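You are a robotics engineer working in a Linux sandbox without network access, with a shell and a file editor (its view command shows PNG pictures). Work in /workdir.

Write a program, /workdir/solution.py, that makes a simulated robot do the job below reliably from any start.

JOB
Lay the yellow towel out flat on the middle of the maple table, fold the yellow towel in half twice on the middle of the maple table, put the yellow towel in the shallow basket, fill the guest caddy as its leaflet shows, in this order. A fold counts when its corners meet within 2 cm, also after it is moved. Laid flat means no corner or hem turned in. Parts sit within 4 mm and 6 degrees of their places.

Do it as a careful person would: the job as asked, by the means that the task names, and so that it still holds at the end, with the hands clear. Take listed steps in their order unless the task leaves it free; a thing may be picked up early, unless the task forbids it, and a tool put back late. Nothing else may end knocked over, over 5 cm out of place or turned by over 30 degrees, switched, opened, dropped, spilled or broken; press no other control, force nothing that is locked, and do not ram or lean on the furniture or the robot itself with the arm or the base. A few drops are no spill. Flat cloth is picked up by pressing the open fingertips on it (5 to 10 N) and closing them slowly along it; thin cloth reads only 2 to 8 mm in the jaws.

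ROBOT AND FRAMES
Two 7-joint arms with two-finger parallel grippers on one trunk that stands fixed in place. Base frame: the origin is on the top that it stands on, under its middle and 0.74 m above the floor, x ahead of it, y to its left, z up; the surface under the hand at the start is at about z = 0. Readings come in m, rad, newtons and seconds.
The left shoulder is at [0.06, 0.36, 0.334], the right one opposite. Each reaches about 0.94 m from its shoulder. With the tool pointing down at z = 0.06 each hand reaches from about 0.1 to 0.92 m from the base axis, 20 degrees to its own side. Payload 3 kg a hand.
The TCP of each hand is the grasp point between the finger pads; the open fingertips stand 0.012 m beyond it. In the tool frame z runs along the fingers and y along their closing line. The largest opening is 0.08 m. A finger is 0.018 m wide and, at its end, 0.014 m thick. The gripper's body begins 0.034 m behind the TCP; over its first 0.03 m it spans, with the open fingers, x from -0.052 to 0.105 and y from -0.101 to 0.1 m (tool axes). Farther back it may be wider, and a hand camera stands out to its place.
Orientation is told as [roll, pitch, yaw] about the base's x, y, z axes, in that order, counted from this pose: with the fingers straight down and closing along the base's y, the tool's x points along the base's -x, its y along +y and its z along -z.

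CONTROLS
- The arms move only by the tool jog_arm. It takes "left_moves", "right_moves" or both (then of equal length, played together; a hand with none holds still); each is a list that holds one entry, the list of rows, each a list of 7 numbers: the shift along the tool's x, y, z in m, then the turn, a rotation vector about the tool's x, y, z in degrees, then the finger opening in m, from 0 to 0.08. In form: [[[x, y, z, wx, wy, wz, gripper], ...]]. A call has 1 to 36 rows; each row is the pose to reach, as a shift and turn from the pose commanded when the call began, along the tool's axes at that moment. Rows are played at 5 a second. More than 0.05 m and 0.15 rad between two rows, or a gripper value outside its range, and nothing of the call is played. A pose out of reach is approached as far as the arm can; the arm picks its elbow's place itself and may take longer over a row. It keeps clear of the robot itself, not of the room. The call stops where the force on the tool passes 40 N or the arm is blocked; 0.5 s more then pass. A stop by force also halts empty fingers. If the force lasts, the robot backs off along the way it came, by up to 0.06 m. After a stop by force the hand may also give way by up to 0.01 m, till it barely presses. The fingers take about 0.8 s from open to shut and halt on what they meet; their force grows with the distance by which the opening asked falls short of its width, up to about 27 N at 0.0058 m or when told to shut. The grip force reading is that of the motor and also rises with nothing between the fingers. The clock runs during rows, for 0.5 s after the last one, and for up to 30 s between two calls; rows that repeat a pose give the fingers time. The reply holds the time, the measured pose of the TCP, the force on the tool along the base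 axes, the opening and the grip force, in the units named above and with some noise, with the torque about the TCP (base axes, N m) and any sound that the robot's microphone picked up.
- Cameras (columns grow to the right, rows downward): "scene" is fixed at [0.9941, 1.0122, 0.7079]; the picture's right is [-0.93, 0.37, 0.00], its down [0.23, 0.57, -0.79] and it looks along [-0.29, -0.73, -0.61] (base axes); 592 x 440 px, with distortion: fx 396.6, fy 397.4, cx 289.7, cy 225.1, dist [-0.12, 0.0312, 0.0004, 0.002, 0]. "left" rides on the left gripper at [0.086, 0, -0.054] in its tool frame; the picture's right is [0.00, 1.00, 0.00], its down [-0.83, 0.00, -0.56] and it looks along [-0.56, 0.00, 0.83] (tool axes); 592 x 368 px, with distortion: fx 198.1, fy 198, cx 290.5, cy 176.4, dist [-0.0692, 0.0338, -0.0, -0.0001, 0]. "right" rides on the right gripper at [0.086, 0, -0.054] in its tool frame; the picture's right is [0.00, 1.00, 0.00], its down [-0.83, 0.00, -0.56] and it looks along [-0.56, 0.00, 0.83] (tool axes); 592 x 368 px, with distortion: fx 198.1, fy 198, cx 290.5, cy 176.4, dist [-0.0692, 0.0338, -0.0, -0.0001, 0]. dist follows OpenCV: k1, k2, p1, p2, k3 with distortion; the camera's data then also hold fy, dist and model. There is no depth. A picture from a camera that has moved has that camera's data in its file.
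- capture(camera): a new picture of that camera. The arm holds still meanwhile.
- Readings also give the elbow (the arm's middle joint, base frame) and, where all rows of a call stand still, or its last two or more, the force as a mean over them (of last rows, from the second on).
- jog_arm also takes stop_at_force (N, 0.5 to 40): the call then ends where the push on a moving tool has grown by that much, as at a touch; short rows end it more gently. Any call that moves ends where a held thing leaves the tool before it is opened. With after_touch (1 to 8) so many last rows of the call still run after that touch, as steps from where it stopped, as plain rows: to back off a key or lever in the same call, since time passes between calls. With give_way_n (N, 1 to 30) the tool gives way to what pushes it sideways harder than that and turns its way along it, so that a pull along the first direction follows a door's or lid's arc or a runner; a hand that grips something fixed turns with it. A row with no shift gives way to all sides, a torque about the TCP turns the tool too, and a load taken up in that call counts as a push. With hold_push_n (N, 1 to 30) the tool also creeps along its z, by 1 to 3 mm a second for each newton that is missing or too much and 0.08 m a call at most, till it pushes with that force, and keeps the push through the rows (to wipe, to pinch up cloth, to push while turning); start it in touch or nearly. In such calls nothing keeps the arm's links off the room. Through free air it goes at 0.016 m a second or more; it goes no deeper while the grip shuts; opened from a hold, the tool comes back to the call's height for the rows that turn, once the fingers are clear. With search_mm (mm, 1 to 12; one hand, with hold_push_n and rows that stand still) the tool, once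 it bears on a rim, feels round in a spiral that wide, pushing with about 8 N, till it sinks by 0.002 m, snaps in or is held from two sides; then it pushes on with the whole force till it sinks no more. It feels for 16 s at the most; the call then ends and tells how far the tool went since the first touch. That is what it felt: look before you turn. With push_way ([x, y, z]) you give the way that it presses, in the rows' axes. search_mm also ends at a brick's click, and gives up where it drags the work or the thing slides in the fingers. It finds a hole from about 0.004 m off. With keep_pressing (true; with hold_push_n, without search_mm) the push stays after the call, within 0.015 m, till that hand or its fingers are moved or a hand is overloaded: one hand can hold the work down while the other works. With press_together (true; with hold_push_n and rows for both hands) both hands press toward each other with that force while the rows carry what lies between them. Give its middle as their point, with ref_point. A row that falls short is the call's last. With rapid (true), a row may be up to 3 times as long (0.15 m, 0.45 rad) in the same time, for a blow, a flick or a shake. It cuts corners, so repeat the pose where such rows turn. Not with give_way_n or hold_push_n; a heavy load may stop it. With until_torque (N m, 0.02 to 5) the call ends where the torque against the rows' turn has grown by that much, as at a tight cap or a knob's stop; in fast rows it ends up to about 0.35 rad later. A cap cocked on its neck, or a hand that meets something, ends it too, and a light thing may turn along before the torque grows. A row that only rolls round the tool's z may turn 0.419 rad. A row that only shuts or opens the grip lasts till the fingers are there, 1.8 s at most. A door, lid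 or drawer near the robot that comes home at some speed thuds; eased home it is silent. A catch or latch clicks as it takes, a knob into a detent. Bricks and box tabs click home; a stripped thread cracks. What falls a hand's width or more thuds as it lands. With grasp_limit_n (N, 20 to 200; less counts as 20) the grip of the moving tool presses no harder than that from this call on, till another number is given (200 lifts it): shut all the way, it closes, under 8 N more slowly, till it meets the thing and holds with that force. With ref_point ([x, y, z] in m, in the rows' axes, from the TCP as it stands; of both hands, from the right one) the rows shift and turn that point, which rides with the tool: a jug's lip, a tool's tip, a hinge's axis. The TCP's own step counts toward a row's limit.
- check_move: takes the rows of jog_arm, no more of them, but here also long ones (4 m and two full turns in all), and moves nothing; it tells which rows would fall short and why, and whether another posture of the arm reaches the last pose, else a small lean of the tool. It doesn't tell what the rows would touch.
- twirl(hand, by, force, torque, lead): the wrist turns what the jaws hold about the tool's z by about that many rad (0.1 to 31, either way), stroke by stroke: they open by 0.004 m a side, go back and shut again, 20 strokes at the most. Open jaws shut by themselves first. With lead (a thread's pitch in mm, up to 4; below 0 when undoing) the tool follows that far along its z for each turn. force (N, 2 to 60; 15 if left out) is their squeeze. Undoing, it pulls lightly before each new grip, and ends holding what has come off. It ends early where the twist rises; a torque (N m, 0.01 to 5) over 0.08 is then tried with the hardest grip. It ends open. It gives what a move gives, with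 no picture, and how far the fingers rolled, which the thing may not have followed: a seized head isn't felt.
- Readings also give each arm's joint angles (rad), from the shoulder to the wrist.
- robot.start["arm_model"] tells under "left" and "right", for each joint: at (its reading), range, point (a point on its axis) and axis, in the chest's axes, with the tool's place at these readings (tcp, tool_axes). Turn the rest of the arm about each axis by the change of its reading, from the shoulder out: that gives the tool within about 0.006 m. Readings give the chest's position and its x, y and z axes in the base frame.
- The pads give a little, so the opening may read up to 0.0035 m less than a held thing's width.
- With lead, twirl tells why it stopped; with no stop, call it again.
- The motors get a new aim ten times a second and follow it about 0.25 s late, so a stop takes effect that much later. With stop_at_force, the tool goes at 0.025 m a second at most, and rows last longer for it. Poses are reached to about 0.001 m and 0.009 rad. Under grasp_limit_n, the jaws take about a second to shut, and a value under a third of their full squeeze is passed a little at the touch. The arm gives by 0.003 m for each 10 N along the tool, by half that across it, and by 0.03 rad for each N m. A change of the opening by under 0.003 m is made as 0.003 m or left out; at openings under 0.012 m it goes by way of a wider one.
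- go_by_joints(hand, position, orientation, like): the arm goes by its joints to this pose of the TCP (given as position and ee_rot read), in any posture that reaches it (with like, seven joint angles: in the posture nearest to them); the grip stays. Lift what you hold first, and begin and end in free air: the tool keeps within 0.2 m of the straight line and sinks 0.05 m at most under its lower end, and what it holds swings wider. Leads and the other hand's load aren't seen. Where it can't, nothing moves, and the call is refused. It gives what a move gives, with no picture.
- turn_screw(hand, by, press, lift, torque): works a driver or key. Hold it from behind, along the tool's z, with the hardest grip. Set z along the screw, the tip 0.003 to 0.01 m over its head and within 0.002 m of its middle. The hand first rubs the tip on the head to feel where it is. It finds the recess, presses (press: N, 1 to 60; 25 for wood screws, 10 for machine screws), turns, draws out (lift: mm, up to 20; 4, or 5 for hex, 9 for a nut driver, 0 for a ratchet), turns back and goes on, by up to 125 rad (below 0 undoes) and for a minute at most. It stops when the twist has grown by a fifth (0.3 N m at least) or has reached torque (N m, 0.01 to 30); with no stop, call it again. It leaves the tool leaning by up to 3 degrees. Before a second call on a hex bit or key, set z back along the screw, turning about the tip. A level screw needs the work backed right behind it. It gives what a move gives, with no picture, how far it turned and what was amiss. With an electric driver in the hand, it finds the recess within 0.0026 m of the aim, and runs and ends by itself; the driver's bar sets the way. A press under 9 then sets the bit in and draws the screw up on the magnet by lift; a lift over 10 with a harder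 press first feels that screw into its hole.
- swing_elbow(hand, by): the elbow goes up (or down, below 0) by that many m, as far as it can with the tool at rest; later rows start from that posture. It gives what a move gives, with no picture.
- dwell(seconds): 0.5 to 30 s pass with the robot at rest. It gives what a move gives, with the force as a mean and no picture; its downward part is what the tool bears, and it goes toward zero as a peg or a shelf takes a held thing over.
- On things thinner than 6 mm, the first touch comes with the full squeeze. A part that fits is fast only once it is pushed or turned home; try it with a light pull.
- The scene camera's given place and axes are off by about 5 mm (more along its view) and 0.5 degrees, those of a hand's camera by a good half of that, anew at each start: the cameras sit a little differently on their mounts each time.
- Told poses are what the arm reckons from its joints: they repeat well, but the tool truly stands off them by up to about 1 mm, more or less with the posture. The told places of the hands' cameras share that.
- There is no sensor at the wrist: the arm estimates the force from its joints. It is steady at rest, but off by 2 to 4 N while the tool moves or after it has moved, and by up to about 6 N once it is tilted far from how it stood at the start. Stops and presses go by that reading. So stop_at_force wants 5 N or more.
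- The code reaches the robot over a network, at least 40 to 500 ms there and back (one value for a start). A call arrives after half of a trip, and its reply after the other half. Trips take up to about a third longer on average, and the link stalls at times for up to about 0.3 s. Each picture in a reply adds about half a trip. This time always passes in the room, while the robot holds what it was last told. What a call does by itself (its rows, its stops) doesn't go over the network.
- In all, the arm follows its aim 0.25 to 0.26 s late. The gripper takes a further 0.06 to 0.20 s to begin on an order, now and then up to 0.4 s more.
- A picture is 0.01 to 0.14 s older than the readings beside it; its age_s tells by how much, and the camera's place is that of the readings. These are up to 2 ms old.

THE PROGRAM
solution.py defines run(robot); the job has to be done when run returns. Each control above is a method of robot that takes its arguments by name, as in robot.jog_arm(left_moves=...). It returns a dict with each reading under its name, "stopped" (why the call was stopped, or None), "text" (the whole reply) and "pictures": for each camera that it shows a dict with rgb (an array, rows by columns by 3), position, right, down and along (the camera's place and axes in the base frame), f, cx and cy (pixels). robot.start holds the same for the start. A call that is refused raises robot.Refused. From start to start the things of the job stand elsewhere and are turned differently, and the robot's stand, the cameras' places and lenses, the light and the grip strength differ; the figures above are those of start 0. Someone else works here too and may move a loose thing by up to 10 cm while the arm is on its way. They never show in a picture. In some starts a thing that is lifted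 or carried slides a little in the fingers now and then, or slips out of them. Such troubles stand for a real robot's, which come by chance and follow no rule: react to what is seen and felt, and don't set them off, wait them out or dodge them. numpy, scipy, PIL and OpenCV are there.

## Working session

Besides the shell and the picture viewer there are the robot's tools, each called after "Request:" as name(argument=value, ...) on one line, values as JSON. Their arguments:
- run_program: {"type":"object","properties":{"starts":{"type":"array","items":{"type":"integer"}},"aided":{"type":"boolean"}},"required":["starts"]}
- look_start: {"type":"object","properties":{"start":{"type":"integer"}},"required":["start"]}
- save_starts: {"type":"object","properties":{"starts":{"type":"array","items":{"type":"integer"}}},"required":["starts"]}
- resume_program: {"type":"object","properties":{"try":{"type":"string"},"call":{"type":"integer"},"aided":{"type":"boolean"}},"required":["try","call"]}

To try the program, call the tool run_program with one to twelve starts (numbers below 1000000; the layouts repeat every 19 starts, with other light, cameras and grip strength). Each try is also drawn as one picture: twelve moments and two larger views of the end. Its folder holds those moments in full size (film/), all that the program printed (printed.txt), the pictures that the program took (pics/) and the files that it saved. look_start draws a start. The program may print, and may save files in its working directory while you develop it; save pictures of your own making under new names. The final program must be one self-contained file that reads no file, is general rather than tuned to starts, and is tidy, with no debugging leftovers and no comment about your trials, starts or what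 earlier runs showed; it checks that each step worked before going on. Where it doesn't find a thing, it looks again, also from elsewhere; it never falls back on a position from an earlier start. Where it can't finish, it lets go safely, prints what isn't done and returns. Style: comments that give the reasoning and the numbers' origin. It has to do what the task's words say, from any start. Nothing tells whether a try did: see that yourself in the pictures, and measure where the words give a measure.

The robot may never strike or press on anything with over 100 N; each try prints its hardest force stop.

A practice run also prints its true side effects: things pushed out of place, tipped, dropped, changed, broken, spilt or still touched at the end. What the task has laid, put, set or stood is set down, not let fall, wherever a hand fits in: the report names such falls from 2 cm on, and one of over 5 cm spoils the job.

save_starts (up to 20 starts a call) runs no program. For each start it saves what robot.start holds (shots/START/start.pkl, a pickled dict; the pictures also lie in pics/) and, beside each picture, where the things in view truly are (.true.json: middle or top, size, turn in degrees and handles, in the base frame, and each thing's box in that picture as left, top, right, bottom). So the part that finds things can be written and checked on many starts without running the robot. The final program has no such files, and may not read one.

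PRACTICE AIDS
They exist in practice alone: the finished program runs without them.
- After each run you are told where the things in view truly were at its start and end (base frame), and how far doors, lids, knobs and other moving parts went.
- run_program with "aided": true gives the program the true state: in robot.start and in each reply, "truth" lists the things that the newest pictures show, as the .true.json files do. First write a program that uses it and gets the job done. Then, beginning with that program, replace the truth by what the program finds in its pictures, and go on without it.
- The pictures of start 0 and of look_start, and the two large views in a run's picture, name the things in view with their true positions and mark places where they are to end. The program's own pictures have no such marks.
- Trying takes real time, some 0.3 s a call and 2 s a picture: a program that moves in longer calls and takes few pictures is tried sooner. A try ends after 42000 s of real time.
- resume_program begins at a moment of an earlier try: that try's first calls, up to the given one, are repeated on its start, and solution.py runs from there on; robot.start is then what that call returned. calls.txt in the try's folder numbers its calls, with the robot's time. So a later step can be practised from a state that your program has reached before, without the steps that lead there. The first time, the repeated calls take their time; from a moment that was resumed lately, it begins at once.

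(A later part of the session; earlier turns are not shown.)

```bash
cd /workdir; for s in 1300 1305; do echo == $s; grep -v merit runs/076_start$s/log.txt | cut -c1-170; done; for s in 1301 1302 1312; do echo == $s; grep  "caddy now\|slide grip\|Trouble\|towel plan\|^room" runs/076_start$s/log.txt | cut -c1-200; done
```

```text
== 1300
room 0.1695 0.742 (array([0.5  , 0.406]), 10.0) (array([ 0.444, -0.191]), 82.0) (array([ 0.652, -0.203]), -105.0) [0.19,0.623] [0.486,0.895]
basket now (array([0.499, 0.406]), 10.0) (array([0.281, 0.45 ]), -90.0) 22
slide grip 0.0109 [-0.7,1.3,5.3]
basket now (array([0.279, 0.44 ]), np.float64(-88.0)) (array([0.281, 0.45 ]), -90.0) 44
towel plan [0.585,0.189] 0.1889 0.04887
look t=48/52 a0.29 195x168@544,177,80 f27 [[521,118,3],[445,234,3],[508,234,49],[594,86,3]] 0.29 
 pinched m1 [550.5,92.3,20.0,7.0,-48.3]
 hangs 0.4247
look t=87/162 a0.40 337x143@538,259,83 f34 [[554,348,39],[581,89,3],[592,122,4],[544,368,8]] 0.39 GAP2 [10,-20] [11,33]
 pinched m1 [560.5,115.4,19.4,0.0,-55.2]
Trouble: a pinch came up empty. 
look t=104/199 a0.40 331x146@536,255,83 f43 [[556,339,39],[586,88,3],[595,122,4],[547,361,8]] 0.38 GAP2 [9,-22] [9,34]
 pinched m2 [574.8,129.0,20.1,8.0,-187.7]
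 hangs 0.4375
trailed t=132/278 a2.30 1404x218@669,810,74 f130 [[603,246,3],[562,413,189],[552,403,211],[549,155,9]] 0.3 
 pinched m1 [543.7,139.5,19.2,5.9,61.7]
 taut 0.3275 0.379 0.4375 0.007 0.0042
look t=160/381 a0.34 401x101@656,181,86 f38 [[559,54,6],[664,402,3],[645,377,10],[649,28,3]] 0.35 
 hem -6.376 [0.56,0.049] [0.662,0.392] True True
 by hem 0.344 True
 pinched m1 [662.5,352.7,24.7,10.1,-16.2] [589.0,78.1,15.8,6.3,-16.3]
 taut 0.2453 0.3012 0.39 0.0095 0.0059
look t=201/514 a0.46 396x167@604,192,83 f97 [[615,0,11],[638,388,27],[635,358,37],[497,57,7]] 0.46 
 hem -7.628 [0.66,-0.013] [0.71,0.38] True True
 by hem 0.4635 False
 pinched m1 [696.1,341.4,22.9,10.1,-7.2] [652.2,26.8,19.0,8.4,-6.9]
 taut 0.276 0.3125 0.39 0.0095 0.008
look t=229/624 a0.56 381x193@599,189,86 f100 [[661,0,19],[643,390,26],[643,376,18],[490,18,7]] 0.56 
 hem -7.778 [0.485,0.026] [0.652,0.395] True True
 by hem 0.5641 True
 pinched m1 [651.4,356.5,28.2,8.0,-24.6] [513.0,48.5,15.9,6.3,-24.2]
 taut 0.2976 0.3605 0.39 0.0066 0.0046
look t=266/790 a0.30 358x151@687,187,73 f76 [[614,38,3],[679,385,13],[673,357,22],[703,-5,3]] 0.3 
 pinched m1 [682.1,32.2,18.7,6.6,-67.0]
 hangs 0.4347
trailed t=300/896 a1.34 1321x128@646,757,80 f59 [[575,359,3],[583,100,3],[647,180,4],[550,424,211]] 0.28 
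 pinched m1 [556.4,132.3,19.4,6.3,126.8]
 taut 0.3247 0.4181 0.4347 0.0042 0.0046
look t=333/1020 a0.59 411x185@594,196,88 f107 [[488,243,3],[651,27,3],[446,136,3],[688,423,3]] 0.59 
 hem -6.464 [0.69,-0.004] [0.689,0.413] True True
 by hem 0.5868 False
 pinched m1 [681.2,375.1,19.9,7.3,-0.2] [672.9,37.2,18.1,8.8,-0.3]
 taut 0.2995 0.363 0.39 0.0073 0.0084
look t=371/1137 a0.59 407x184@613,164,90 f102 [[513,211,3],[633,1,3],[462,112,3],[707,392,3]] 0.58 
 pinched m1 [502.1,106.5,16.6,4.6,-183.9]
 hangs 0.4825
trailed t=402/1209 a1.34 1460x115@658,841,81 f103 [[604,111,3],[521,391,23],[568,430,259],[564,273,3]] 0.28 
 pinched m1 [577.0,147.5,15.7,7.0,124.7]
 taut 0.3725 0.4803 0.4825 0.0042 0.0066
look t=435/1283 a0.51 513x150@620,153,89 f110 [[672,-87,19],[529,233,19],[685,424,4],[492,95,9]] 0.51 
 pinched m1 [528.8,94.1,16.6,0.0,-173.8]
Trouble: a pinch came up empty. 
look t=456/1309 a0.53 475x153@619,168,90 f111 [[663,-88,7],[526,228,19],[685,424,3],[492,94,8]] 0.53 
 pinched m2 [536.5,78.2,16.3,5.6,53.1]
 hangs 0.4285
trailed t=486/1371 a1.41 1220x156@648,725,81 f86 [[487,355,4],[636,113,10],[610,145,10],[554,406,159]] 0.29 
 pinched m1 [609.4,146.9,17.6,6.6,128.3]
 taut 0.3185 0.429 0.4285 0.0053 0.0038
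look t=521/1451 a0.57 439x166@608,172,92 f83 [[500,270,4],[682,-55,10],[476,75,3],[676,420,9]] 0.56 
 hem -3.934 [0.71,-0.005] [0.68,0.411] True True
 by hem 0.569 False
 pinched m1 [681.0,368.3,21.9,8.8,4.2] [689.8,2.0,15.6,6.3,4.2]
 taut 0.3 0.3879 0.39 0.0084 0.0046
look t=556/1525 a0.63 373x271@671,172,54 f186 [[533,262,5],[681,-44,15],[458,112,3],[718,415,8]] 0.62 
 pinched m1 [673.6,-13.9,16.3,3.5,-71.0]
 hangs 0.4945
trailed t=586/1587 a1.76 1460x153@664,866,81 f135 [[539,328,3],[567,413,280],[670,350,47],[550,122,4]] 0.34 
 pinched m1 [556.9,163.7,15.9,5.6,81.8]
TIME UP
== 1305
room 0.1676 0.736 (array([0.542, 0.407]), -3.0) (array([ 0.447, -0.17 ]), 89.0) (array([ 0.639, -0.149]), 112.0) [0.325,0.628] [0.605,0.876]
basket now (array([0.541, 0.409]), -3.0) (array([0.281, 0.448]), -90.0) 19.9
slide grip 0.0108 [0.8,3.8,3.4]
basket now (array([0.275, 0.432]), np.float64(-88.0)) (array([0.281, 0.448]), -90.0) 39.3
towel plan [0.579,0.212] 0.2323 0.06129
look t=43/46 a0.29 199x172@540,180,84 f49 [[521,118,3],[446,236,3],[509,237,46],[593,85,3]] 0.29 
 pinched m1 [477.4,215.6,24.6,5.7,-209.3]
 hangs 0.4807
trailed t=76/141 a1.47 1411x151@610,845,81 f148 [[609,275,3],[573,432,263],[549,486,124],[555,130,5]] 0.33 
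 pinched m1 [538.5,171.4,16.3,6.7,115.7]
SHORT stopped in row 5 (right hand): the held thing left the tool; the commanded pose is now the measured one [0.512,0.416,0.308,0.5,0.418,0.32] [0.508,0.072,0.283,0.5,0.
Trouble: stopped in row 5 (right hand): the held thing left the tool; the commanded pose is now the measured one. 
look t=112/261 a0.29 237x146@569,181,97 f30 [[643,306,3],[524,175,30],[578,229,17],[590,240,3]] 0.29 
 pinched m1 [620.1,119.1,21.9,8.4,-15.0]
 hangs 0.2915
look t=144/363 a0.29 269x136@555,278,91 f45 [[588,304,3],[556,208,19],[480,344,27],[590,155,3]] 0.28 
 pinched m1 [524.8,166.7,20.7,7.0,-117.9]
 hangs 0.4726
trailed t=173/454 a1.77 1459x181@636,857,81 f164 [[581,508,70],[623,134,5],[510,266,3],[551,421,184]] 0.25 
 pinched m1 [574.0,160.8,24.6,8.1,45.4]
 taut 0.3626 0.3815 0.4726 0.0043 0.0076
look t=195/524 a0.56 391x159@598,220,89 f40 [[515,377,3],[717,52,5],[490,63,3],[608,408,11]] 0.55 
 hem -4.311 [0.489,0.06] [0.586,0.386] True True
 by hem 0.5566 True
 pinched m1 [592.7,362.2,19.9,8.9,-16.7] [513.5,94.2,16.0,8.4,-16.5]
 taut 0.2378 0.2682 0.39 0.0043 0.0041
look t=228/623 a0.71 393x204@545,220,95 f45 [[498,369,3],[471,20,3],[636,59,11],[640,418,25]] 0.71 
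 hem -5.988 [0.469,0.017] [0.432,0.359] True True
 by hem 0.7141 True
 pinched m1 [459.4,341.7,17.7,0.0,6.4] [478.8,54.3,15.8,7.0,6.3]
Trouble: a pinch came up empty. 
look t=251/690 a0.71 396x202@545,219,95 f43 [[498,360,3],[471,18,3],[636,54,12],[636,422,25]] 0.71 
 hem -6.447 [0.679,0.064] [0.666,0.424] True True
 by hem 0.7108 False
 pinched m2 [648.9,381.8,19.5,8.4,2.0] [645.2,94.2,22.8,7.3,2.2]
 taut 0.2495 0.2978 0.39 0.0078 0.0062
look t=282/814 a0.79 394x231@533,200,90 f31 [[429,403,3],[479,18,3],[623,29,9],[634,401,19]] 0.79 
 pinched m1 [454.5,368.8,15.9,7.8,-49.4]
 hangs 0.4808
trailed t=312/900 a1.89 1536x159@663,893,79 f121 [[564,457,256],[562,325,17],[595,116,3],[520,404,26]] 0.36 
 pinched m1 [578.8,156.1,16.2,7.6,118.0]
 taut 0.3708 0.4784 0.4808 0.0046 0.007
look t=344/1004 a0.58 458x181@596,240,92 f96 [[678,506,14],[505,154,3],[691,1,13],[528,327,3]] 0.59 
 pinched m1 [527.2,342.3,18.1,8.1,-25.7]
 hangs 0.3813
look t=375/1101 a0.39 315x173@558,272,89 f71 [[466,367,3],[499,309,3],[511,95,4],[551,400,38]] 0.38 
 pinched m1 [532.6,133.6,18.7,8.1,-129.1]
 hangs 0.4283
trailed t=404/1172 a1.14 1330x108@601,735,82 f100 [[505,60,5],[550,394,31],[524,450,160],[577,119,3]] 0.33 
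 pinched m1 [505.0,104.8,16.4,7.8,90.2]
 taut 0.3183 0.427 0.4283 0.0038 0.0046
look t=435/1254 a0.61 408x216@614,242,69 f111 [[685,-5,15],[572,347,3],[616,476,3],[446,97,8]] 0.61 
 hem -8.144 [0.443,0.092] [0.612,0.467] True True
 by hem 0.6056 True
 pinched m1 [602.8,423.2,16.9,8.6,-24.7] [472.1,129.4,16.9,7.6,-23.9]
 taut 0.2812 0.3107 0.39 0.0032 0.0065
look t=480/1330 a0.83 409x233@591,209,90 f12 [[488,4,6],[489,415,17],[664,409,9],[658,34,10]] 0.82 
 hem -8.103 [0.485,0.001] [0.487,0.413] True True
 by hem 0.8337 True
 pinched m1 [499.7,374.2,16.1,8.4,-0.5] [497.4,41.0,16.0,8.1,-0.3]
SHORT stopped in row 3 (left hand): the held thing left the tool; the commanded pose is now the measured one [0.498,0.377,0.076,0.5,0.374,0.116] [0.497,0.037,0.074,0.497,
Trouble: stopped in row 3 (left hand): the held thing left the tool; the commanded pose is now the measured one. 
look t=504/1371 a0.82 413x230@589,196,91 f18 [[479,-8,4],[474,384,14],[649,402,9],[643,17,10]] 0.8 
 hem -7.86 [0.693,-0.004] [0.685,0.41] True True
 by hem 0.8223 False
 pinched m2 [674.6,364.6,19.6,7.8,0.9] [673.1,36.0,20.3,3.8,1.0]
 taut 0.2898 0.3385 0.39 0.0043 0.0038
look t=537/1442 a0.83 403x233@581,214,92 f15 [[492,4,6],[473,414,16],[647,404,9],[661,32,14]] 0.83 
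 hem -8.026 [0.486,0.003] [0.472,0.412] True True
 by hem 0.8284 True
 pinched m1 [485.3,374.0,16.3,6.5,1.8] [495.3,43.8,15.7,7.8,2.4]
SHORT stopped in row 4 (left hand): the held thing left the tool; the commanded pose is now the measured one [0.483,0.376,0.101,0.485,0.374,0.116] [0.496,0.04,0.1,0.495,0
Trouble: stopped in row 4 (left hand): the held thing left the tool; the commanded pose is now the measured one. 
look t=562/1482 a0.80 409x228@577,200,93 f26 [[492,-10,3],[451,376,14],[640,407,9],[627,15,13]] 0.79 
 pinched m2 [642.1,387.8,18.7,8.1,-77.6]
 hangs 0.5186
trailed t=592/1543 a1.79 1569x156@649,939,79 f147 [[542,138,4],[599,458,22],[543,426,285],[706,362,3]] 0.4 
 pinched m1 [539.0,184.6,16.6,4.1,93.8]
TIME UP
== 1301
room 0.3258 0.736 (array([0.527, 0.568]), -3.0) (array([ 0.447, -0.022]), 94.0) (array([ 0.632, -0.011]), 100.0) [0.19,0.778] [0.494,1.042]
slide grip 0.011 [0.7,0.7,-0.5]
caddy now (array([ 0.633, -0.012]), 100.0) (array([ 0.633, -0.059]), 100.0)
slide grip 0.0292 [-1.8,-0.5,-1.4]
caddy now (array([ 0.63 , -0.062]), 100.0) (array([ 0.63 , -0.062]), 100.0)
towel plan [0.579,0.32] 0.32 0.155
slide grip 0.011 [1.6,1.1,0.7]
== 1302
room 0.2701 0.74 (array([0.545, 0.569]), -3.0) (array([ 0.46 , -0.086]), 79.0) (array([ 0.646, -0.005]), -80.0) [0.214,0.757] [0.51,1.005]
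slide grip 0.0109 [-2.1,-1.8,3.0]
caddy now (array([ 0.647, -0.004]), -80.0) (array([ 0.647, -0.059]), -80.0)
slide grip 0.0292 [-2.2,0.3,0.8]
caddy now (array([ 0.647, -0.06 ]), -80.0) (array([ 0.647, -0.06 ]), -80.0)
towel plan [0.583,0.296] 0.3138 0.155
Trouble: a layer of the towel was left behind. 
slide grip 0.0109 [0.3,-2.0,3.2]
== 1312
room 0.2794 0.744 (array([0.508, 0.523]), -10.0) (array([ 0.452, -0.097]), 78.0) (array([0.65 , 0.011]), 82.0) [0.31,0.726] [0.606,0.974]
slide grip 0.0109 [-0.9,2.0,1.4]
caddy now (array([0.652, 0.011]), 82.0) (array([ 0.652, -0.058]), 82.0)
Trouble: a finger landed on the caddy. 
caddy now (array([ 0.668, -0.06 ]), 82.0) (array([ 0.668, -0.06 ]), 82.0)
towel plan [0.587,0.293] 0.313 0.1459
slide grip 0.0111 [1.0,0.0,3.9]
```

```bash
cd /workdir; ls; wc -l src/*; cat build.py; ls runs | tail -5
```

```text
build.py
dev
pics
runs
shots
solution.py
src
start0
v
  289 src/1_core.py
  448 src/2_vision.py
   57 src/3_common.py
  167 src/4_room.py
  492 src/5_towel.py
  289 src/6_caddy.py
   37 src/7_job.py
 1779 total
"""python3 build.py final | python3 build.py dev/m_xxx.py (development main)"""
import sys,glob,re
parts=[open(f).read() for f in sorted(glob.glob('/workdir/src/*.py'))]
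s='\n'.join(parts)
if sys.argv[1]=='final':
    s=''.join(l for l in s.splitlines(True) if not l.rstrip().endswith('#DBG'))
else:
    s+=open('/workdir/dev/dbg.py').read()
    if sys.argv[1]!='debug': s+='\n\n'+open('/workdir/'+sys.argv[1]).read()
compile(s,'solution.py','exec')
open('/workdir/solution.py','w').write(s)
import symtable,builtins,ast
top=symtable.symtable(s,'s','exec'); known={x.get_name() for x in top.get_symbols() if x.is_assigned() or x.is_imported() or x.is_namespace()}|set(dir(builtins))
used=set()
def walk(t):
    for x in t.get_symbols():
        if x.is_referenced() and (x.is_global() or t is top):
            used.add(x.get_name())
            if x.get_name() not in known: print('UNDEFINED',x.get_name(),'in',t.get_name())
    for c in t.get_children(): walk(c)
walk(top)
tree=ast.parse(s); attrs={n.attr for n in ast.walk(tree) if isinstance(n,ast.Attribute)}
defs={n.name for c in ast.walk(tree) if isinstance(c,ast.ClassDef) for n in c.body if isinstance(n,ast.FunctionDef)}
stored={n.attr for n in ast.walk(tree) if isinstance(n,ast.Attribute) and isinstance(n.ctx,ast.Store)}
for n in ast.walk(tree):
    if isinstance(n,ast.Attribute) and isinstance(n.value,ast.Name) and n.value.id in('self','robot') and n.attr not in defs|stored|{'middle','angle','half','start'}: print('UNKNOWN attr',n.attr,n.lineno)
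if sys.argv[1]=='final': print('unused',known-used-set(dir(builtins))-{'run'},{d for d in defs-attrs if not d.startswith('__')})
print(len(s.splitlines()),'lines')
076_start1307
076_start1308
076_start1309
076_start1311
076_start1312
```

```bash
cd /workdir; cat src/5_towel.py | head -520
```

```text
# ------------------------------------------------------------------------------ the towel

# A pinch: the jaws' opening, the TCP's height with the fingertips on the cloth, the push.
Pinch = namedtuple("Pinch", "opening z push")
CORNER = Pinch(0.046, 0.018, 8)
# By layers: the thicker the stack, the more has to be gathered to lift its lowest layer.
STACK = {1: Pinch(0.05, 0.018, 8), 2: Pinch(0.056, 0.023, 9), 4: Pinch(WIDE, 0.032, 10)}
# By layers: how the hanging stack is drawn in, as x from the table's edge, z, the hands' roll
# and their common sway.  It is 3 cm thick at its foot, and all of that has to clear the edge at
# first.  A bend at the fingers shears the layers, so they roll as far as the table allows; the
# sway keeps the nearer arm's wrist from going straight.
DRAW_IN = {1: ((0.033, 0.151, 30, 0), (-0.032, 0.042, 25, 0), (-0.092, 0.034, 15, 0), (-0.21, 0.028, 10, 0)),
           2: ((0.033, 0.083, 30, 0), (-0.032, 0.042, 25, 5), (-0.092, 0.036, 23, 11), (-0.15, 0.034, 21, 11))}
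LEDGE = 0.0195  # how far a layer may stick out from under the top one: the job allows 2 cm
PULL = {LEFT: -90, RIGHT: 90}  # the bearing of the cloth from each hand when both hold it


def pinch_spot(outline, tip, closing, deeper):
    """The place nearest to a tip at which both fingertips stand wholly on the cloth, or
    evenly astride it where it is too narrow for that."""
    spots = Sheet(tip, (0.07, 0.07), 0.003).xy.reshape(-1, 2)
    spots = spots[np.linalg.norm(spots - tip, axis=1) < 0.048 + 1.4 * deeper]
    pad = way(closing) * (CORNER.opening / 2 + 0.007)
    lack = sum(np.maximum(need + deeper - depth_in(outline, spots + shift), 0) ** 2
               for shift, need in ((-pad, 0.01), (0, 0.016), (pad, 0.01)))
    return spots[np.argmin(np.linalg.norm(spots - tip, axis=1) + lack / 0.002)]


def back_to_back(middle, z, span, angle=90, lean=10, roll=0):
    """Poses of both hands, the left at this bearing from the right.  They lean apart so that
    their bodies have room; roll swings the fingers towards the table's front edge."""
    half, (left, right) = way(angle) * span / 2, np.broadcast_to(lean, 2)
    return {LEFT: Pose(at(middle + half, z), pointing(angle - 180, -left, roll)),
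            RIGHT: Pose(at(middle - half, z), pointing(angle, -right, -roll))}


class Towel:
    """Spreads, folds and stows the towel."""

    def __init__(self, robot, room):
        self.robot, self.room = robot, room
        self.misses = 0  # pinches in a row that lifted nothing; each changes the next a little
        self.done = 0  # how many of its steps are done
        self.box = None  # the rectangle that the towel should fill now
        self.crease = None  # the side of the basket to which the last crease points
        tray, caddy = (box.corners()[:, 1].max() for box in (room.tray, room.caddy))
        # Lying flat it keeps 2 cm from the front edge, and as far from tray and caddy as the
        # right arm's reach to its middle allows.
        self.middle = np.array([room.edge - 0.157, min(max(tray + 0.26, caddy + 0.245), 0.32)])
        self.y_wide = max(self.middle[1], caddy + 0.265)  # for its diagonal
        # The right hand's y in the folds: clear of tray and caddy, and within its reach.
        self.y_fold = max(min(max(tray + 0.12, caddy + 0.06), 0.155), caddy + 0.04)
        note('towel plan', self.middle, self.y_wide, self.y_fold)  #DBG

    # ---- hands

    def together(self, steps, **options):
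        return self.robot.move({hand: [step[hand] for step in steps] for hand in steps[0]}, **options)

    def holds(self, hand):
        return self.robot.grip[hand] == 0 and self.robot.width(hand) > 0.002

    def aside(self):
        """The right hand's place while the left one works."""
        return Pose(np.array([0.52, self.middle[1] - 0.45, 0.3]), pointing(30), CORNER.opening)

    def pinch(self, poses, kind, ahead=(0, 0)):
        """Presses the open fingertips on the cloth and closes them along it.  If a way ahead
        is given, the hands draw back so that their rear fingers stay where they are."""
        robot = self.robot
        for hand, pose in poses.items():
            robot.travel({hand: Pose(pose.point + UP * 0.1, pose.axes, kind.opening)})
        self.together([{hand: Pose(pose.point + UP * 0.02) for hand, pose in poses.items()}], step=0.03)
        self.together([poses], step=0.005, stop_at_force=12)
        opening, wait = kind.opening, 4
        for _ in range(4):  # cloth that slips under the fingers stops the call; they close on
            grips = [opening] * wait + list(np.linspace(opening, 0, 2 + int(opening / 0.007))[1:])
            backs = [at(ahead, 0) * min(opening - grip, max(opening - 0.02, 0)) / 2 for grip in grips]
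            if not robot.play({h: [Pose(robot.point(h) - back, robot.axes(h), grip) for back, grip in zip(backs, grips)]
                               for h in poses}, hold_push_n=kind.push):
                break
            opening, wait = max(map(robot.width, poses)), 0
        note(' pinched', 'm%d' % self.misses, *[np.r_[robot.point(h) * 1000, robot.width(h) * 1000, robot.yaw(h)] for h in poses])  #DBG
        if not all(map(self.holds, poses)):
            self.let_go(poses)
            raise Trouble("a pinch came up empty")

    def unpinch(self, hands, kind, ahead=(0, 0)):
        """Opening under pressure, with the same way ahead, undoes a pinch."""
        robot, rows = self.robot, {}
        for hand in hands:
            point, axes, shut = robot.point(hand), robot.axes(hand), robot.width(hand)
            grips = np.r_[np.linspace(shut + 0.003, kind.opening, 9), kind.opening]
            rows[hand] = [Pose(point, axes, 0.0)] * 4 + [Pose(point + at(ahead, 0) * (g - shut) / 2, axes, g) for g in grips]
        robot.play(rows, hold_push_n=kind.push)
        self.lift(hands, 0.09)

    def pick_up(self, poses, by):
        self.misses += 1
        self.pinch(poses, CORNER)
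        try:
            self.lift(poses, by)
        except Trouble:  # what a hand still holds goes back to where it lay
            self.together([{hand: Pose(pose.point + UP * 0.01) for hand, pose in poses.items()}], step=0.03)
            self.let_go(poses)
            raise
        self.misses = 0

    def lift(self, hands, by):
        self.together([{hand: Pose(self.robot.point(hand) + UP * by) for hand in hands}], step=0.03)

    def let_go(self, hands, stroke=()):
        """Opens the fingers, takes them through the poses of a stroke, if any, and lifts them."""
        robot = self.robot
        self.together([{hand: Pose(None, None, CORNER.opening) for hand in hands}], rest=1)
        if stroke:
            self.together(stroke, step=0.015)
        self.together([{h: Pose(at(robot.point(h), max(robot.point(h)[2], 0.13))) for h in hands}], step=0.03)

    def set_down(self):
        """After a mishap: what the hands still hold is brought down over the free space.  If
        it slips on the way, the hands are looked over anew; if they are stuck, they open."""
        try:
            persist(self.empty_hands, lambda: None)
        except Trouble:
            self.together([{hand: Pose(None, None, CORNER.opening) for hand in HANDS}], rest=1)

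    def empty_hands(self):
        robot = self.robot
        for hand in HANDS:
            if robot.point(hand)[2] < 0.05 or robot.grip[hand] == 0 and not self.holds(hand):
                self.let_go([hand])
        full = [hand for hand in HANDS if self.holds(hand)]
        if len(full) == 1:
            idle = other(full[0])
            robot.go(idle, Pose(at(robot.point(idle), max(robot.point(idle)[2], 0.2))))
            robot.travel({idle: parked(idle)})
        if full:
            free = self.middle if len(full) == 2 else [self.middle[0], self.y_fold + 0.09]
            shift = free - np.mean([robot.point(hand)[:2] for hand in full], axis=0)
            path = [{h: at(robot.point(h)[:2] + shift + [x, 0], z) for h in full} for x, z in ((0.03, 0.3), (-0.03, 0.06))]
            self.together([{h: Pose(p, robot.arm[h].leaned(p, robot.axes(h))) for h, p in step.items()} for step in path],
                          step=0.03)
            self.let_go(full)

    def look(self, xy=None, z=0.005, yaw=0):
        """A picture of the work space, or of a place, and the towel's outline in it."""
        def finder(picture):
            outline = find_outline(picture, z)
            return None if outline is None else (picture, outline)
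        robot, xy = self.robot, self.middle if xy is None else xy
        eye = np.array([xy[0], max(xy[1], -0.02)]) - 0.03 * way(yaw)  # the left arm's reach
        robot.travel({RIGHT: self.aside(), LEFT: overhead(eye, 0.38, yaw, 15, None)})
        seen = finder(robot.look(LEFT)) or search(robot, LEFT, finder, "towel", xy - [0.1, 0], 0.5)
        report(robot, 'look', seen[1])  #DBG
        return seen

    def measure(self, xy, z, yaw=0):
        """The towel's rectangle, its flaw and the pictures.  In views from opposite sides the
        errors of the camera's mounting and of the assumed height cancel."""
        pictures, outlines = zip(*(self.look(xy, z, yaw - turn) for turn in (0, 180)))
        boxes, flaws = zip(*map(fit_cloth, outlines))
        return Box(*(np.mean(values, axis=0) for values in zip(*boxes))), np.mean(flaws), pictures

    # ---- spreading

    def corner_grip(self, hand, outline, tip, inward, skew, both):
        """A pose for pinching a tip, with the closing line about skew off the inward way,
        and the hand's yaw once it pulls against the other.  The fingers may lean about their
        closing line only, or one of them would miss the cloth."""
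        robot, options = self.robot, []
        for closing in bearing(inward) + skew + np.array([0, 30, -30, 60, -60, 90]):
            xy = pinch_spot(outline, tip, closing, 0.004 * (self.misses % 4))
            centre, later = robot.mid_yaw(hand, xy), robot.mid_yaw(hand, self.middle - 0.18 * way(PULL[hand]))
            for side, tilt in product((-90, 90), (0, -10, 10, -20, 20)):
                yaw = nearest(closing + side, centre)
                held = nearest(yaw + PULL[hand] - bearing(inward), later)
                pose = Pose(at(xy, CORNER.z), pointing(yaw, tilt))
                body = pose.point + hand_underside(CORNER.opening) @ pose.axes.T
                if (max(abs(yaw - centre), abs(held - later)) < 148 and (abs(held - yaw) < 150 or not both)
                        and robot.arm[hand].stretch(*pose[:2]) < 0.695 and self.room.clearance(body) > 0.004):
                    options.append((abs(tilt) + 0.08 * abs(held + 0.1 * PULL[hand]), pose, held))
            if options:
                return min(options, key=lambda option: option[0])[1:]
        return None

    def pinch_tip(self, hand, outline, tips):
        """Takes the first of these tips that it can and returns the hand's yaw for pulling.
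        Closing across the tip, both fingers meet cloth of the same thickness; a corner that
        lies quite flat may only give in to the next try, along a hem."""
        grips = (self.corner_grip(hand, outline, tip.xy, sum(tip.sides), 90 + 45 * self.misses, hand == RIGHT)
                 for tip in tips)
        pose, yaw = next(filter(None, grips), (None, None))
        if pose is None:
            raise Trouble("no tip of the towel is within reach")
        self.pick_up({hand: pose}, 0.13)
        return yaw

    def dangle(self, point, yaw):
        """The left hand's pose with the towel hanging from it, as near this yaw as it can."""
        centre = self.robot.mid_yaw(LEFT, np.array(point))
        return self.robot.reach(LEFT, point, np.clip(yaw, centre - 145, centre + 145))

    def hang(self, yaw):
        """Lets the towel hang from the left hand and returns how long it hangs, seen from
        the side by the right hand."""
        robot, top = self.robot, at(self.middle - [0.03, 0.2], 0.57)
        robot.travel({LEFT: self.dangle(top, yaw), RIGHT: overhead(top[:2] - [0, 0.33], 0.3, 90, -35, None)})
        robot.call("dwell", seconds=0.5)
        picture = robot.look(RIGHT)
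        mask = towel_mask(picture)
        if mask is None or not self.holds(LEFT):
            raise Trouble("the towel does not hang from the hand")
        rays = picture.rays(np.argwhere(mask)[:, ::-1])
        heights = picture.eye[2] + rays[:, 2] * (top[1] - picture.eye[1]) / np.maximum(rays[:, 1], 0.1)
        return float(np.clip(top[2] - np.percentile(heights, 0.1), 0.28, 0.52))

    def trail(self, length, yaw):
        """Draws the hanging towel to the left, so that its lowest tip trails on the table."""
        robot, (x, y) = self.robot, self.middle
        path = (x - 0.03, y - 0.2, length + 0.035), (x - 0.02, y + 0.08, length - 0.1), (x - 0.02, y + 0.2, max(length - 0.22, 0.08))
        robot.move({LEFT: [self.dangle(point, yaw) for point in path], RIGHT: [Pose(None), self.aside(), Pose(None)]},
                   step=0.04)

    def trailing_tips(self, outline):
        end = outline[np.argmin(outline[:, 1])]
        tips = sorted(find_tips(outline), key=lambda tip: tip.xy[1] + 0.006 * tip.flaw)
        return [tip for tip in tips if tip.xy[1] < end[1] + 0.03] + [Tip(end, [way(45), way(135)], 9)]

    def catch_trailing_tip(self):
        robot = self.robot
        robot.travel({RIGHT: robot.reach(RIGHT, at(self.middle - [0.01, 0.13], 0.23), 30)})
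        outline = find_outline(robot.look(RIGHT))
        if outline is None:
            raise Trouble("the trailing towel is not to be seen")
        report(robot, 'trailed', outline)  #DBG
        return self.pinch_tip(RIGHT, outline, self.trailing_tips(outline)[:1])

    def abreast(self, yaws, y, span, path):
        """Poses of two hands that hold the towel by an edge along y, for each (x, z)."""
        return [{hand: self.robot.reach(hand, (x, y - way(PULL[hand])[1] * span / 2, z), yaws[hand])
                 for hand in HANDS} for x, z in path]

    def stretch(self, yaws, y, slack, most):
        """Holds the towel up and draws the hands apart until it is taut; returns the span."""
        self.together(self.abreast(yaws, y, slack, [(0.5, 0.32)]))
        self.together(self.abreast(yaws, y, most, [(0.5, 0.32)]), step=0.01, stop_at_force=5)
        span = np.linalg.norm(self.robot.point(LEFT) - self.robot.point(RIGHT))
        note(' taut', slack, span, most, *map(self.robot.width, HANDS))  #DBG
        if not all(map(self.holds, HANDS)):
            raise Trouble("the towel slid out of the fingers")
        return span

    def lay_diagonal(self, outline):
        """Whatever point the towel hangs by, a corner is lowest; hanging by a corner, the
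        opposite one is.  Stretched between these two and laid down, it shows the other two
        corners as two flaps."""
        robot, x = self.robot, self.room.edge
        tips = sorted(find_tips(outline), key=lambda tip: tip.flaw)
        tips = tips[self.misses // 3:] + tips + self.trailing_tips(outline)
        for _ in range(5):
            yaw = self.pinch_tip(LEFT, outline, tips)
            length = self.hang(yaw)
            note(' hangs', length)  #DBG
            self.trail(length, yaw)
            if length > 0.425:  # the diagonal is 0.497, less what the pinch takes
                break
            robot.go(LEFT, robot.reach(LEFT, at(self.middle + [-0.02, 0.18], 0.07), yaw))
            self.let_go([LEFT])
            _, outline = self.look()
            tips = self.trailing_tips(outline)
        else:
            raise Trouble("no corner of the towel was caught")
        yaws = {LEFT: yaw, RIGHT: persist(self.catch_trailing_tip, lambda: None, 4)}
        span = self.stretch(yaws, self.y_wide, length - 0.11, length) - 0.025
        self.together(self.abreast(yaws, self.y_wide, span, [(x - 0.32, 0.26), (x - 0.22, 0.18), (x - 0.11, 0.08), (x - 0.075, 0.03)]),
                      step=0.035)
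        self.let_go(HANDS)

    def long_hem(self, picture, outline):
        """Grips for the two ends of a long hem that nothing lies on and whether it is the
        near hem, or None.  The fingers close along the hem, for a pleat across the pull
        holds best."""
        hems = []
        for tip, side in product(find_tips(outline), (0, 1)):
            if tip.flaw < 1.3:
                points, clear = trace_hem(picture, tip, side)
                length = np.linalg.norm(points[-1] - points[0])
                if length > 0.3 and clear > 0.85:
                    ends = min(t.flaw + 40 * np.linalg.norm(t.xy - points[-1]) for t in find_tips(outline))
                    cost = tip.flaw + min(ends, 3) + 20 * abs(length - 0.405) - 10 * clear + 2 * points[:, 0].mean()
                    hems.append((cost, points, tip.sides[1 - side]))
        for cost, points, to_cloth in sorted(hems, key=lambda hem: hem[0]):
            right, left = points[[0, -1]] if points[0, 1] < points[-1, 1] else points[[-1, 0]]
            grips = {LEFT: self.corner_grip(LEFT, outline, left, right - left, 0, True),
                     RIGHT: self.corner_grip(RIGHT, outline, right, left - right, 0, True)}
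            note(' hem', cost, right, left, bool(grips[LEFT]), bool(grips[RIGHT]))  #DBG
            if all(grips.values()):
                return grips, to_cloth @ way(bearing(left - right) - 90) > 0
        return None

    def lay_by_hem(self, grips, last):
        """Lifts the towel by a long hem, so that it falls open, and lays it down.  The hem
        that was not held comes out straight, so a first lay leaves that one on the near side.
        The last lay draws the towel in over the table's edge, by the near hem only: the far
        one would end turned in."""
        x, y = self.room.edge, self.middle[1]
        self.pick_up({hand: grip[0] for hand, grip in grips.items()}, 0.1)
        span = np.linalg.norm(self.robot.point(LEFT) - self.robot.point(RIGHT))
        yaws = {hand: grip[1] for hand, grip in grips.items()}
        span = self.stretch(yaws, y, min(span - 0.04, 0.3), 0.39) - 0.012
        if last:
            self.together(self.abreast(yaws, y, span, [(x + 0.035, 0.31)]), rest=6)  # till it stops swinging
            near = self.middle[0] - TOWEL_HALF[1] + 0.015
            path = [(x + 0.025, 0.22), (near + 0.04, 0.045), (near, 0.022)]
        else:
            # A whole hem spans 0.31.  With less, a flap may fall ahead and must not pass the edge.
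            end = x - (0.055 if span > 0.295 else 0.1)
            path = [(x - 0.33, 0.3), (x - 0.31, 0.26), (end - 0.03, 0.04), (end, 0.025)]
        self.together(self.abreast(yaws, y, span, path), step=0.03)
        self.let_go(HANDS)

    def lies_flat(self, outline):
        """Rounded corners alone make a flaw of up to 14 mm, one that is tucked in makes more."""
        box, flaw = fit_cloth(outline)
        return (share_open(outline) > 0.93 and flaw < 0.0155 and (box.half > TOWEL_HALF - [0.011, 0.006]).all()
                and abs(box.angle - 90) < 10 and np.linalg.norm(box.middle - self.middle) < 0.035)

    def spread(self):
        """Lays the towel anew, again and again, until it is seen to lie flat in its place."""
        before = 0.0  # how open it lay before the last lay by a hem
        for lays in range(24):
            try:
                picture, outline = self.look()
                if lays and self.lies_flat(outline):
                    return
                share = share_open(outline)
                hem = self.misses < 4 and (share > 0.8 or share > before + 0.08) and self.long_hem(picture, outline)
                if hem:
                    grips, near = hem
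                    note(' by hem', share, near)  #DBG
                    self.lay_by_hem(grips, near and share > 0.72)
                else:
                    self.lay_diagonal(outline)
                before = share if hem else 0.0
            except MISHAPS as trouble:
                tell(trouble)
                self.set_down()
        raise Trouble("the towel would not lie flat")

    # ---- folding

    def inspect(self, layers):
        """Measures the towel and checks it against the rectangle that it should fill.  Halves
        that miss each other by 2 cm make that 1 cm too wide or crooked."""
        z = layers * LAYER - 0.003
        box, flaw, pictures = self.measure(self.box.middle, z)
        note('check', layers, (box.half - self.box.half) * 2000, flaw * 1000, box.middle, box.angle, 'ledge', layers > 1 and ledge(pictures, box, 0, z) * 1000)  #DBG
        flaws, sizes = {1: (0.018, 0.009), 2: (0.012, 0.005), 4: (0.015, 0.0045)}[layers]
        if (flaw > flaws or not (np.abs(box.half - self.box.half) < sizes).all()
                or layers == 4 and ledge(pictures, box, 0, z) > LEDGE):
            raise Trouble("the towel's corners do not meet" if layers > 1 else "the towel is not flat")
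        return box

    def fold(self, layers):
        """Lifts the towel by its middle line, so that the halves hang evenly side by side.
        Turned, and drawn in over the table's edge, they stay straight and together; the new
        crease ends as the near side."""
        robot, edge, kind = self.robot, self.room.edge, STACK[layers]
        # After a miss, more cloth is gathered, and harder.
        kind = kind._replace(opening=kind.opening + 0.012 * min(self.misses, 2), push=kind.push + min(self.misses, 1))
        box = self.inspect(layers)
        length, span = box.half[0], 2 * box.half[1] - 0.04
        lean = 10 if layers == 1 else 21  # one behind the other, the wrists need 0.3 between them
        side = 1 if self.middle[1] > 0 else -1  # the nearer arm takes the far end of the line
        # The bend at the fingers draws the lowest layer in by about its thickness.  So the half
        # that ends below gets 2.5 mm more, and the first fold is set 5 mm askew towards the side
        # that the second will take to the bottom.
        angle = nearest(box.angle + 90, 90 - 90 * side, 180) - (0.7 * side if layers == 1 else 0)
        line, high, y = box.middle + 0.0025 * way(angle - 90), length + 0.028, self.y_fold + span / 2
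        self.misses += 1
        self.pinch(back_to_back(line, kind.z, span, angle, lean), kind)
        # Two layers doubled read 8 to 11 mm in the jaws, one alone 4 to 7.5 mm.
        if layers == 2 and min(map(robot.width, HANDS)) < 0.0078:
            self.unpinch(HANDS, kind)
            raise Trouble("a layer of the towel was left behind")
        self.together([back_to_back(line, high, span, angle, lean)], step=0.03)
        note('  lifted', *map(robot.width, HANDS))  #DBG
        self.misses, path = 0, DRAW_IN[layers]
        self.together([back_to_back(line + t * ([0.6, y] - line), high, span, angle + t * (90 - angle), lean)
                       for t in np.arange(1, 7) / 6] + [back_to_back([edge + path[0][0], y], high, span, roll=30)], rest=3)
        self.together([back_to_back([edge + x, y], z, span, 90, (10 + side * sway, 10 - side * sway), roll)
                       for x, z, roll, sway in path], step=0.025)
        note('  laid', *map(robot.width, HANDS))  #DBG
        # A stroke lays over the pleats that stand at the ends of the first crease.  The hands
        # come upright for it, or their bodies would meet the waiting basket.
        stroke = [back_to_back([edge + path[-1][0] - back, y], 0.033, span) for back in (0.015, 0.045)]
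        self.let_go(HANDS, stroke if layers == 1 else ())
        half = np.array([box.half[1], length / 2])
        self.box = Box(np.array([edge + path[-1][0] - 0.02 + half[1], y]), 90, half)
        self.ends, self.order = 90 - angle, None  #DBG

    # ---- stowing

    def stow(self):
        """Both hands pinch all four layers next to the last crease, where they are tied to
        each other, and draw the towel in over the basket's far rim.  Held at both ends it
        stays straight, and the rim makes its loose edges trail."""
        robot, kind = self.robot, STACK[4]
        box, basket = self.inspect(4), self.room.basket
        # The right hand leans only as its reach needs, for that takes its wrist towards the leaflet.
        right = np.interp(self.room.y_mid, [0.08, 0.33], [2, 20])
        lean = max(24 - right, 10), right
        span, aim = 2 * box.half[0] - 0.05, nearest(basket.angle, 90, 180)
        line = box.middle + (box.half[1] - kind.opening / 2 - 0.007) * way(box.angle + 90)
        stack(self, 'start', box.angle + 90)  #DBG
        # A finger that moved on the loose side would drag the top layer in.
        self.pinch(back_to_back(line, kind.z, span, box.angle, lean), kind, way(box.angle + 90))
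        stack(self, 'pinch', box.angle + 90)  #DBG
        low = max(robot.point(hand)[2] for hand in HANDS) + BASKET_FLOOR + 0.002

        def over(*path):
            return [back_to_back(basket.middle + u * way(aim - 90), z, span, aim, lean) for u, z in path]
        self.together([back_to_back(line, 0.15, span, box.angle, lean)], step=0.025)
        stack(self, 'hang ', box.angle + 90)  #DBG
        self.together(over((0.16, 0.15), (0.12, 0.12)), step=0.03)
        self.together(over((0.06, 0.085), (0.025, 0.058), (0.005, 0.043), (-0.015, low)), step=0.014)
        stack(self, 'down ', aim + 90)  #DBG
        if not all(map(self.holds, HANDS)):
            raise Trouble("the towel slid out of the fingers")
        self.unpinch(HANDS, kind, way(aim + 90))
        stack(self, 'open ', aim + 90); self.ends0 = self.ends - basket.angle  #DBG
        self.box, self.crease = box, aim + 90 - basket.angle

    def pat(self, box, aim):
        """Presses down the pleat that the pinch has left beside the crease."""
        robot, spot = self.robot, box.middle + (box.half[1] - 0.045) * way(aim)
        robot.travel({LEFT: Pose(at(spot, 0.1), pointing(nearest(aim, robot.mid_yaw(LEFT, spot), 180)), WIDE)})
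        robot.go(LEFT, Pose(at(spot, 0.06)))
        robot.go(LEFT, Pose(at(spot, 0.036)), step=0.005, stop_at_force=8)
        self.lift([LEFT], 0.08)
        stack(self, 'pat  ', aim)  #DBG

    def check_stowed(self):
        """The towel must have its old length, and no layer may stick out.  What is left of the
        pleat may take 35 mm of its width; that does not move the corners."""
        basket, z = self.room.find_basket_again(), BASKET_FLOOR + 4 * LAYER - 0.003
        self.ends = self.ends0 + self.room.basket.angle  #DBG
        for pats in range(3):
            box, flaw, pictures = self.measure(basket.middle, z, 25)
            aim = nearest(box.angle + 90, basket.angle + self.crease, 180)
            longer, wider = 2 * (box.half - self.box.half)
            note('smooth', (box.half - self.box.half) * 2000, flaw * 1000, (box.middle - basket.middle) * 1000, 'ledge', ledge(pictures, box, aim + 180, z) * 1000)  #DBG
            if wider > -0.015 or pats == 2:
                break
            self.pat(box, aim)
        if abs(longer) > 0.014 or not -0.035 < wider < 0.014 or ledge(pictures, box, aim + 180, z) > LEDGE:
            raise Trouble("the towel's corners no longer meet")
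        if basket.gap(box.corners()).max() > -0.008:
            raise Trouble("the towel does not lie within the basket")

    def take_out(self):
        """Brings the towel back to the table if any of it lies in the basket."""
        basket = self.room.find_basket_again()
        _, outline = self.look(basket.middle, 0.02)
        spots = basket.place(Sheet(np.zeros(2), (0.08, 0.07), 0.01).xy.reshape(-1, 2))
        depths = depth_in(outline, spots)
        if depths.max() > -0.01:
            spot = spots[depths.argmax()]
            yaw = nearest(basket.angle + 90, self.robot.mid_yaw(LEFT, spot), 180)
            self.pinch({LEFT: Pose(at(spot, 0.04), pointing(yaw))}, STACK[4])
            self.lift([LEFT], 0.25)
            self.set_down()

    def run(self):
        """One go at the towel's three steps.  After a mishap that leaves the towel as it was,
        only that step is repeated."""
        if self.done >= 2:
            self.take_out()
            self.room.clear()
        self.done = 0
        self.spread()
        self.box, self.done = Box(self.middle, 90, TOWEL_HALF - [0.004, 0]), 1
        for layers in (1, 2):
            persist(lambda layers=layers: self.fold(layers), self.set_down)
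        self.box, self.done = persist(lambda: self.inspect(4), self.set_down, 2), 2
        self.room.offer_basket(self.box)
        persist(self.stow, self.set_down)
        self.room.return_basket()
        persist(self.check_stowed, self.set_down, 2)
        self.done = 3
```

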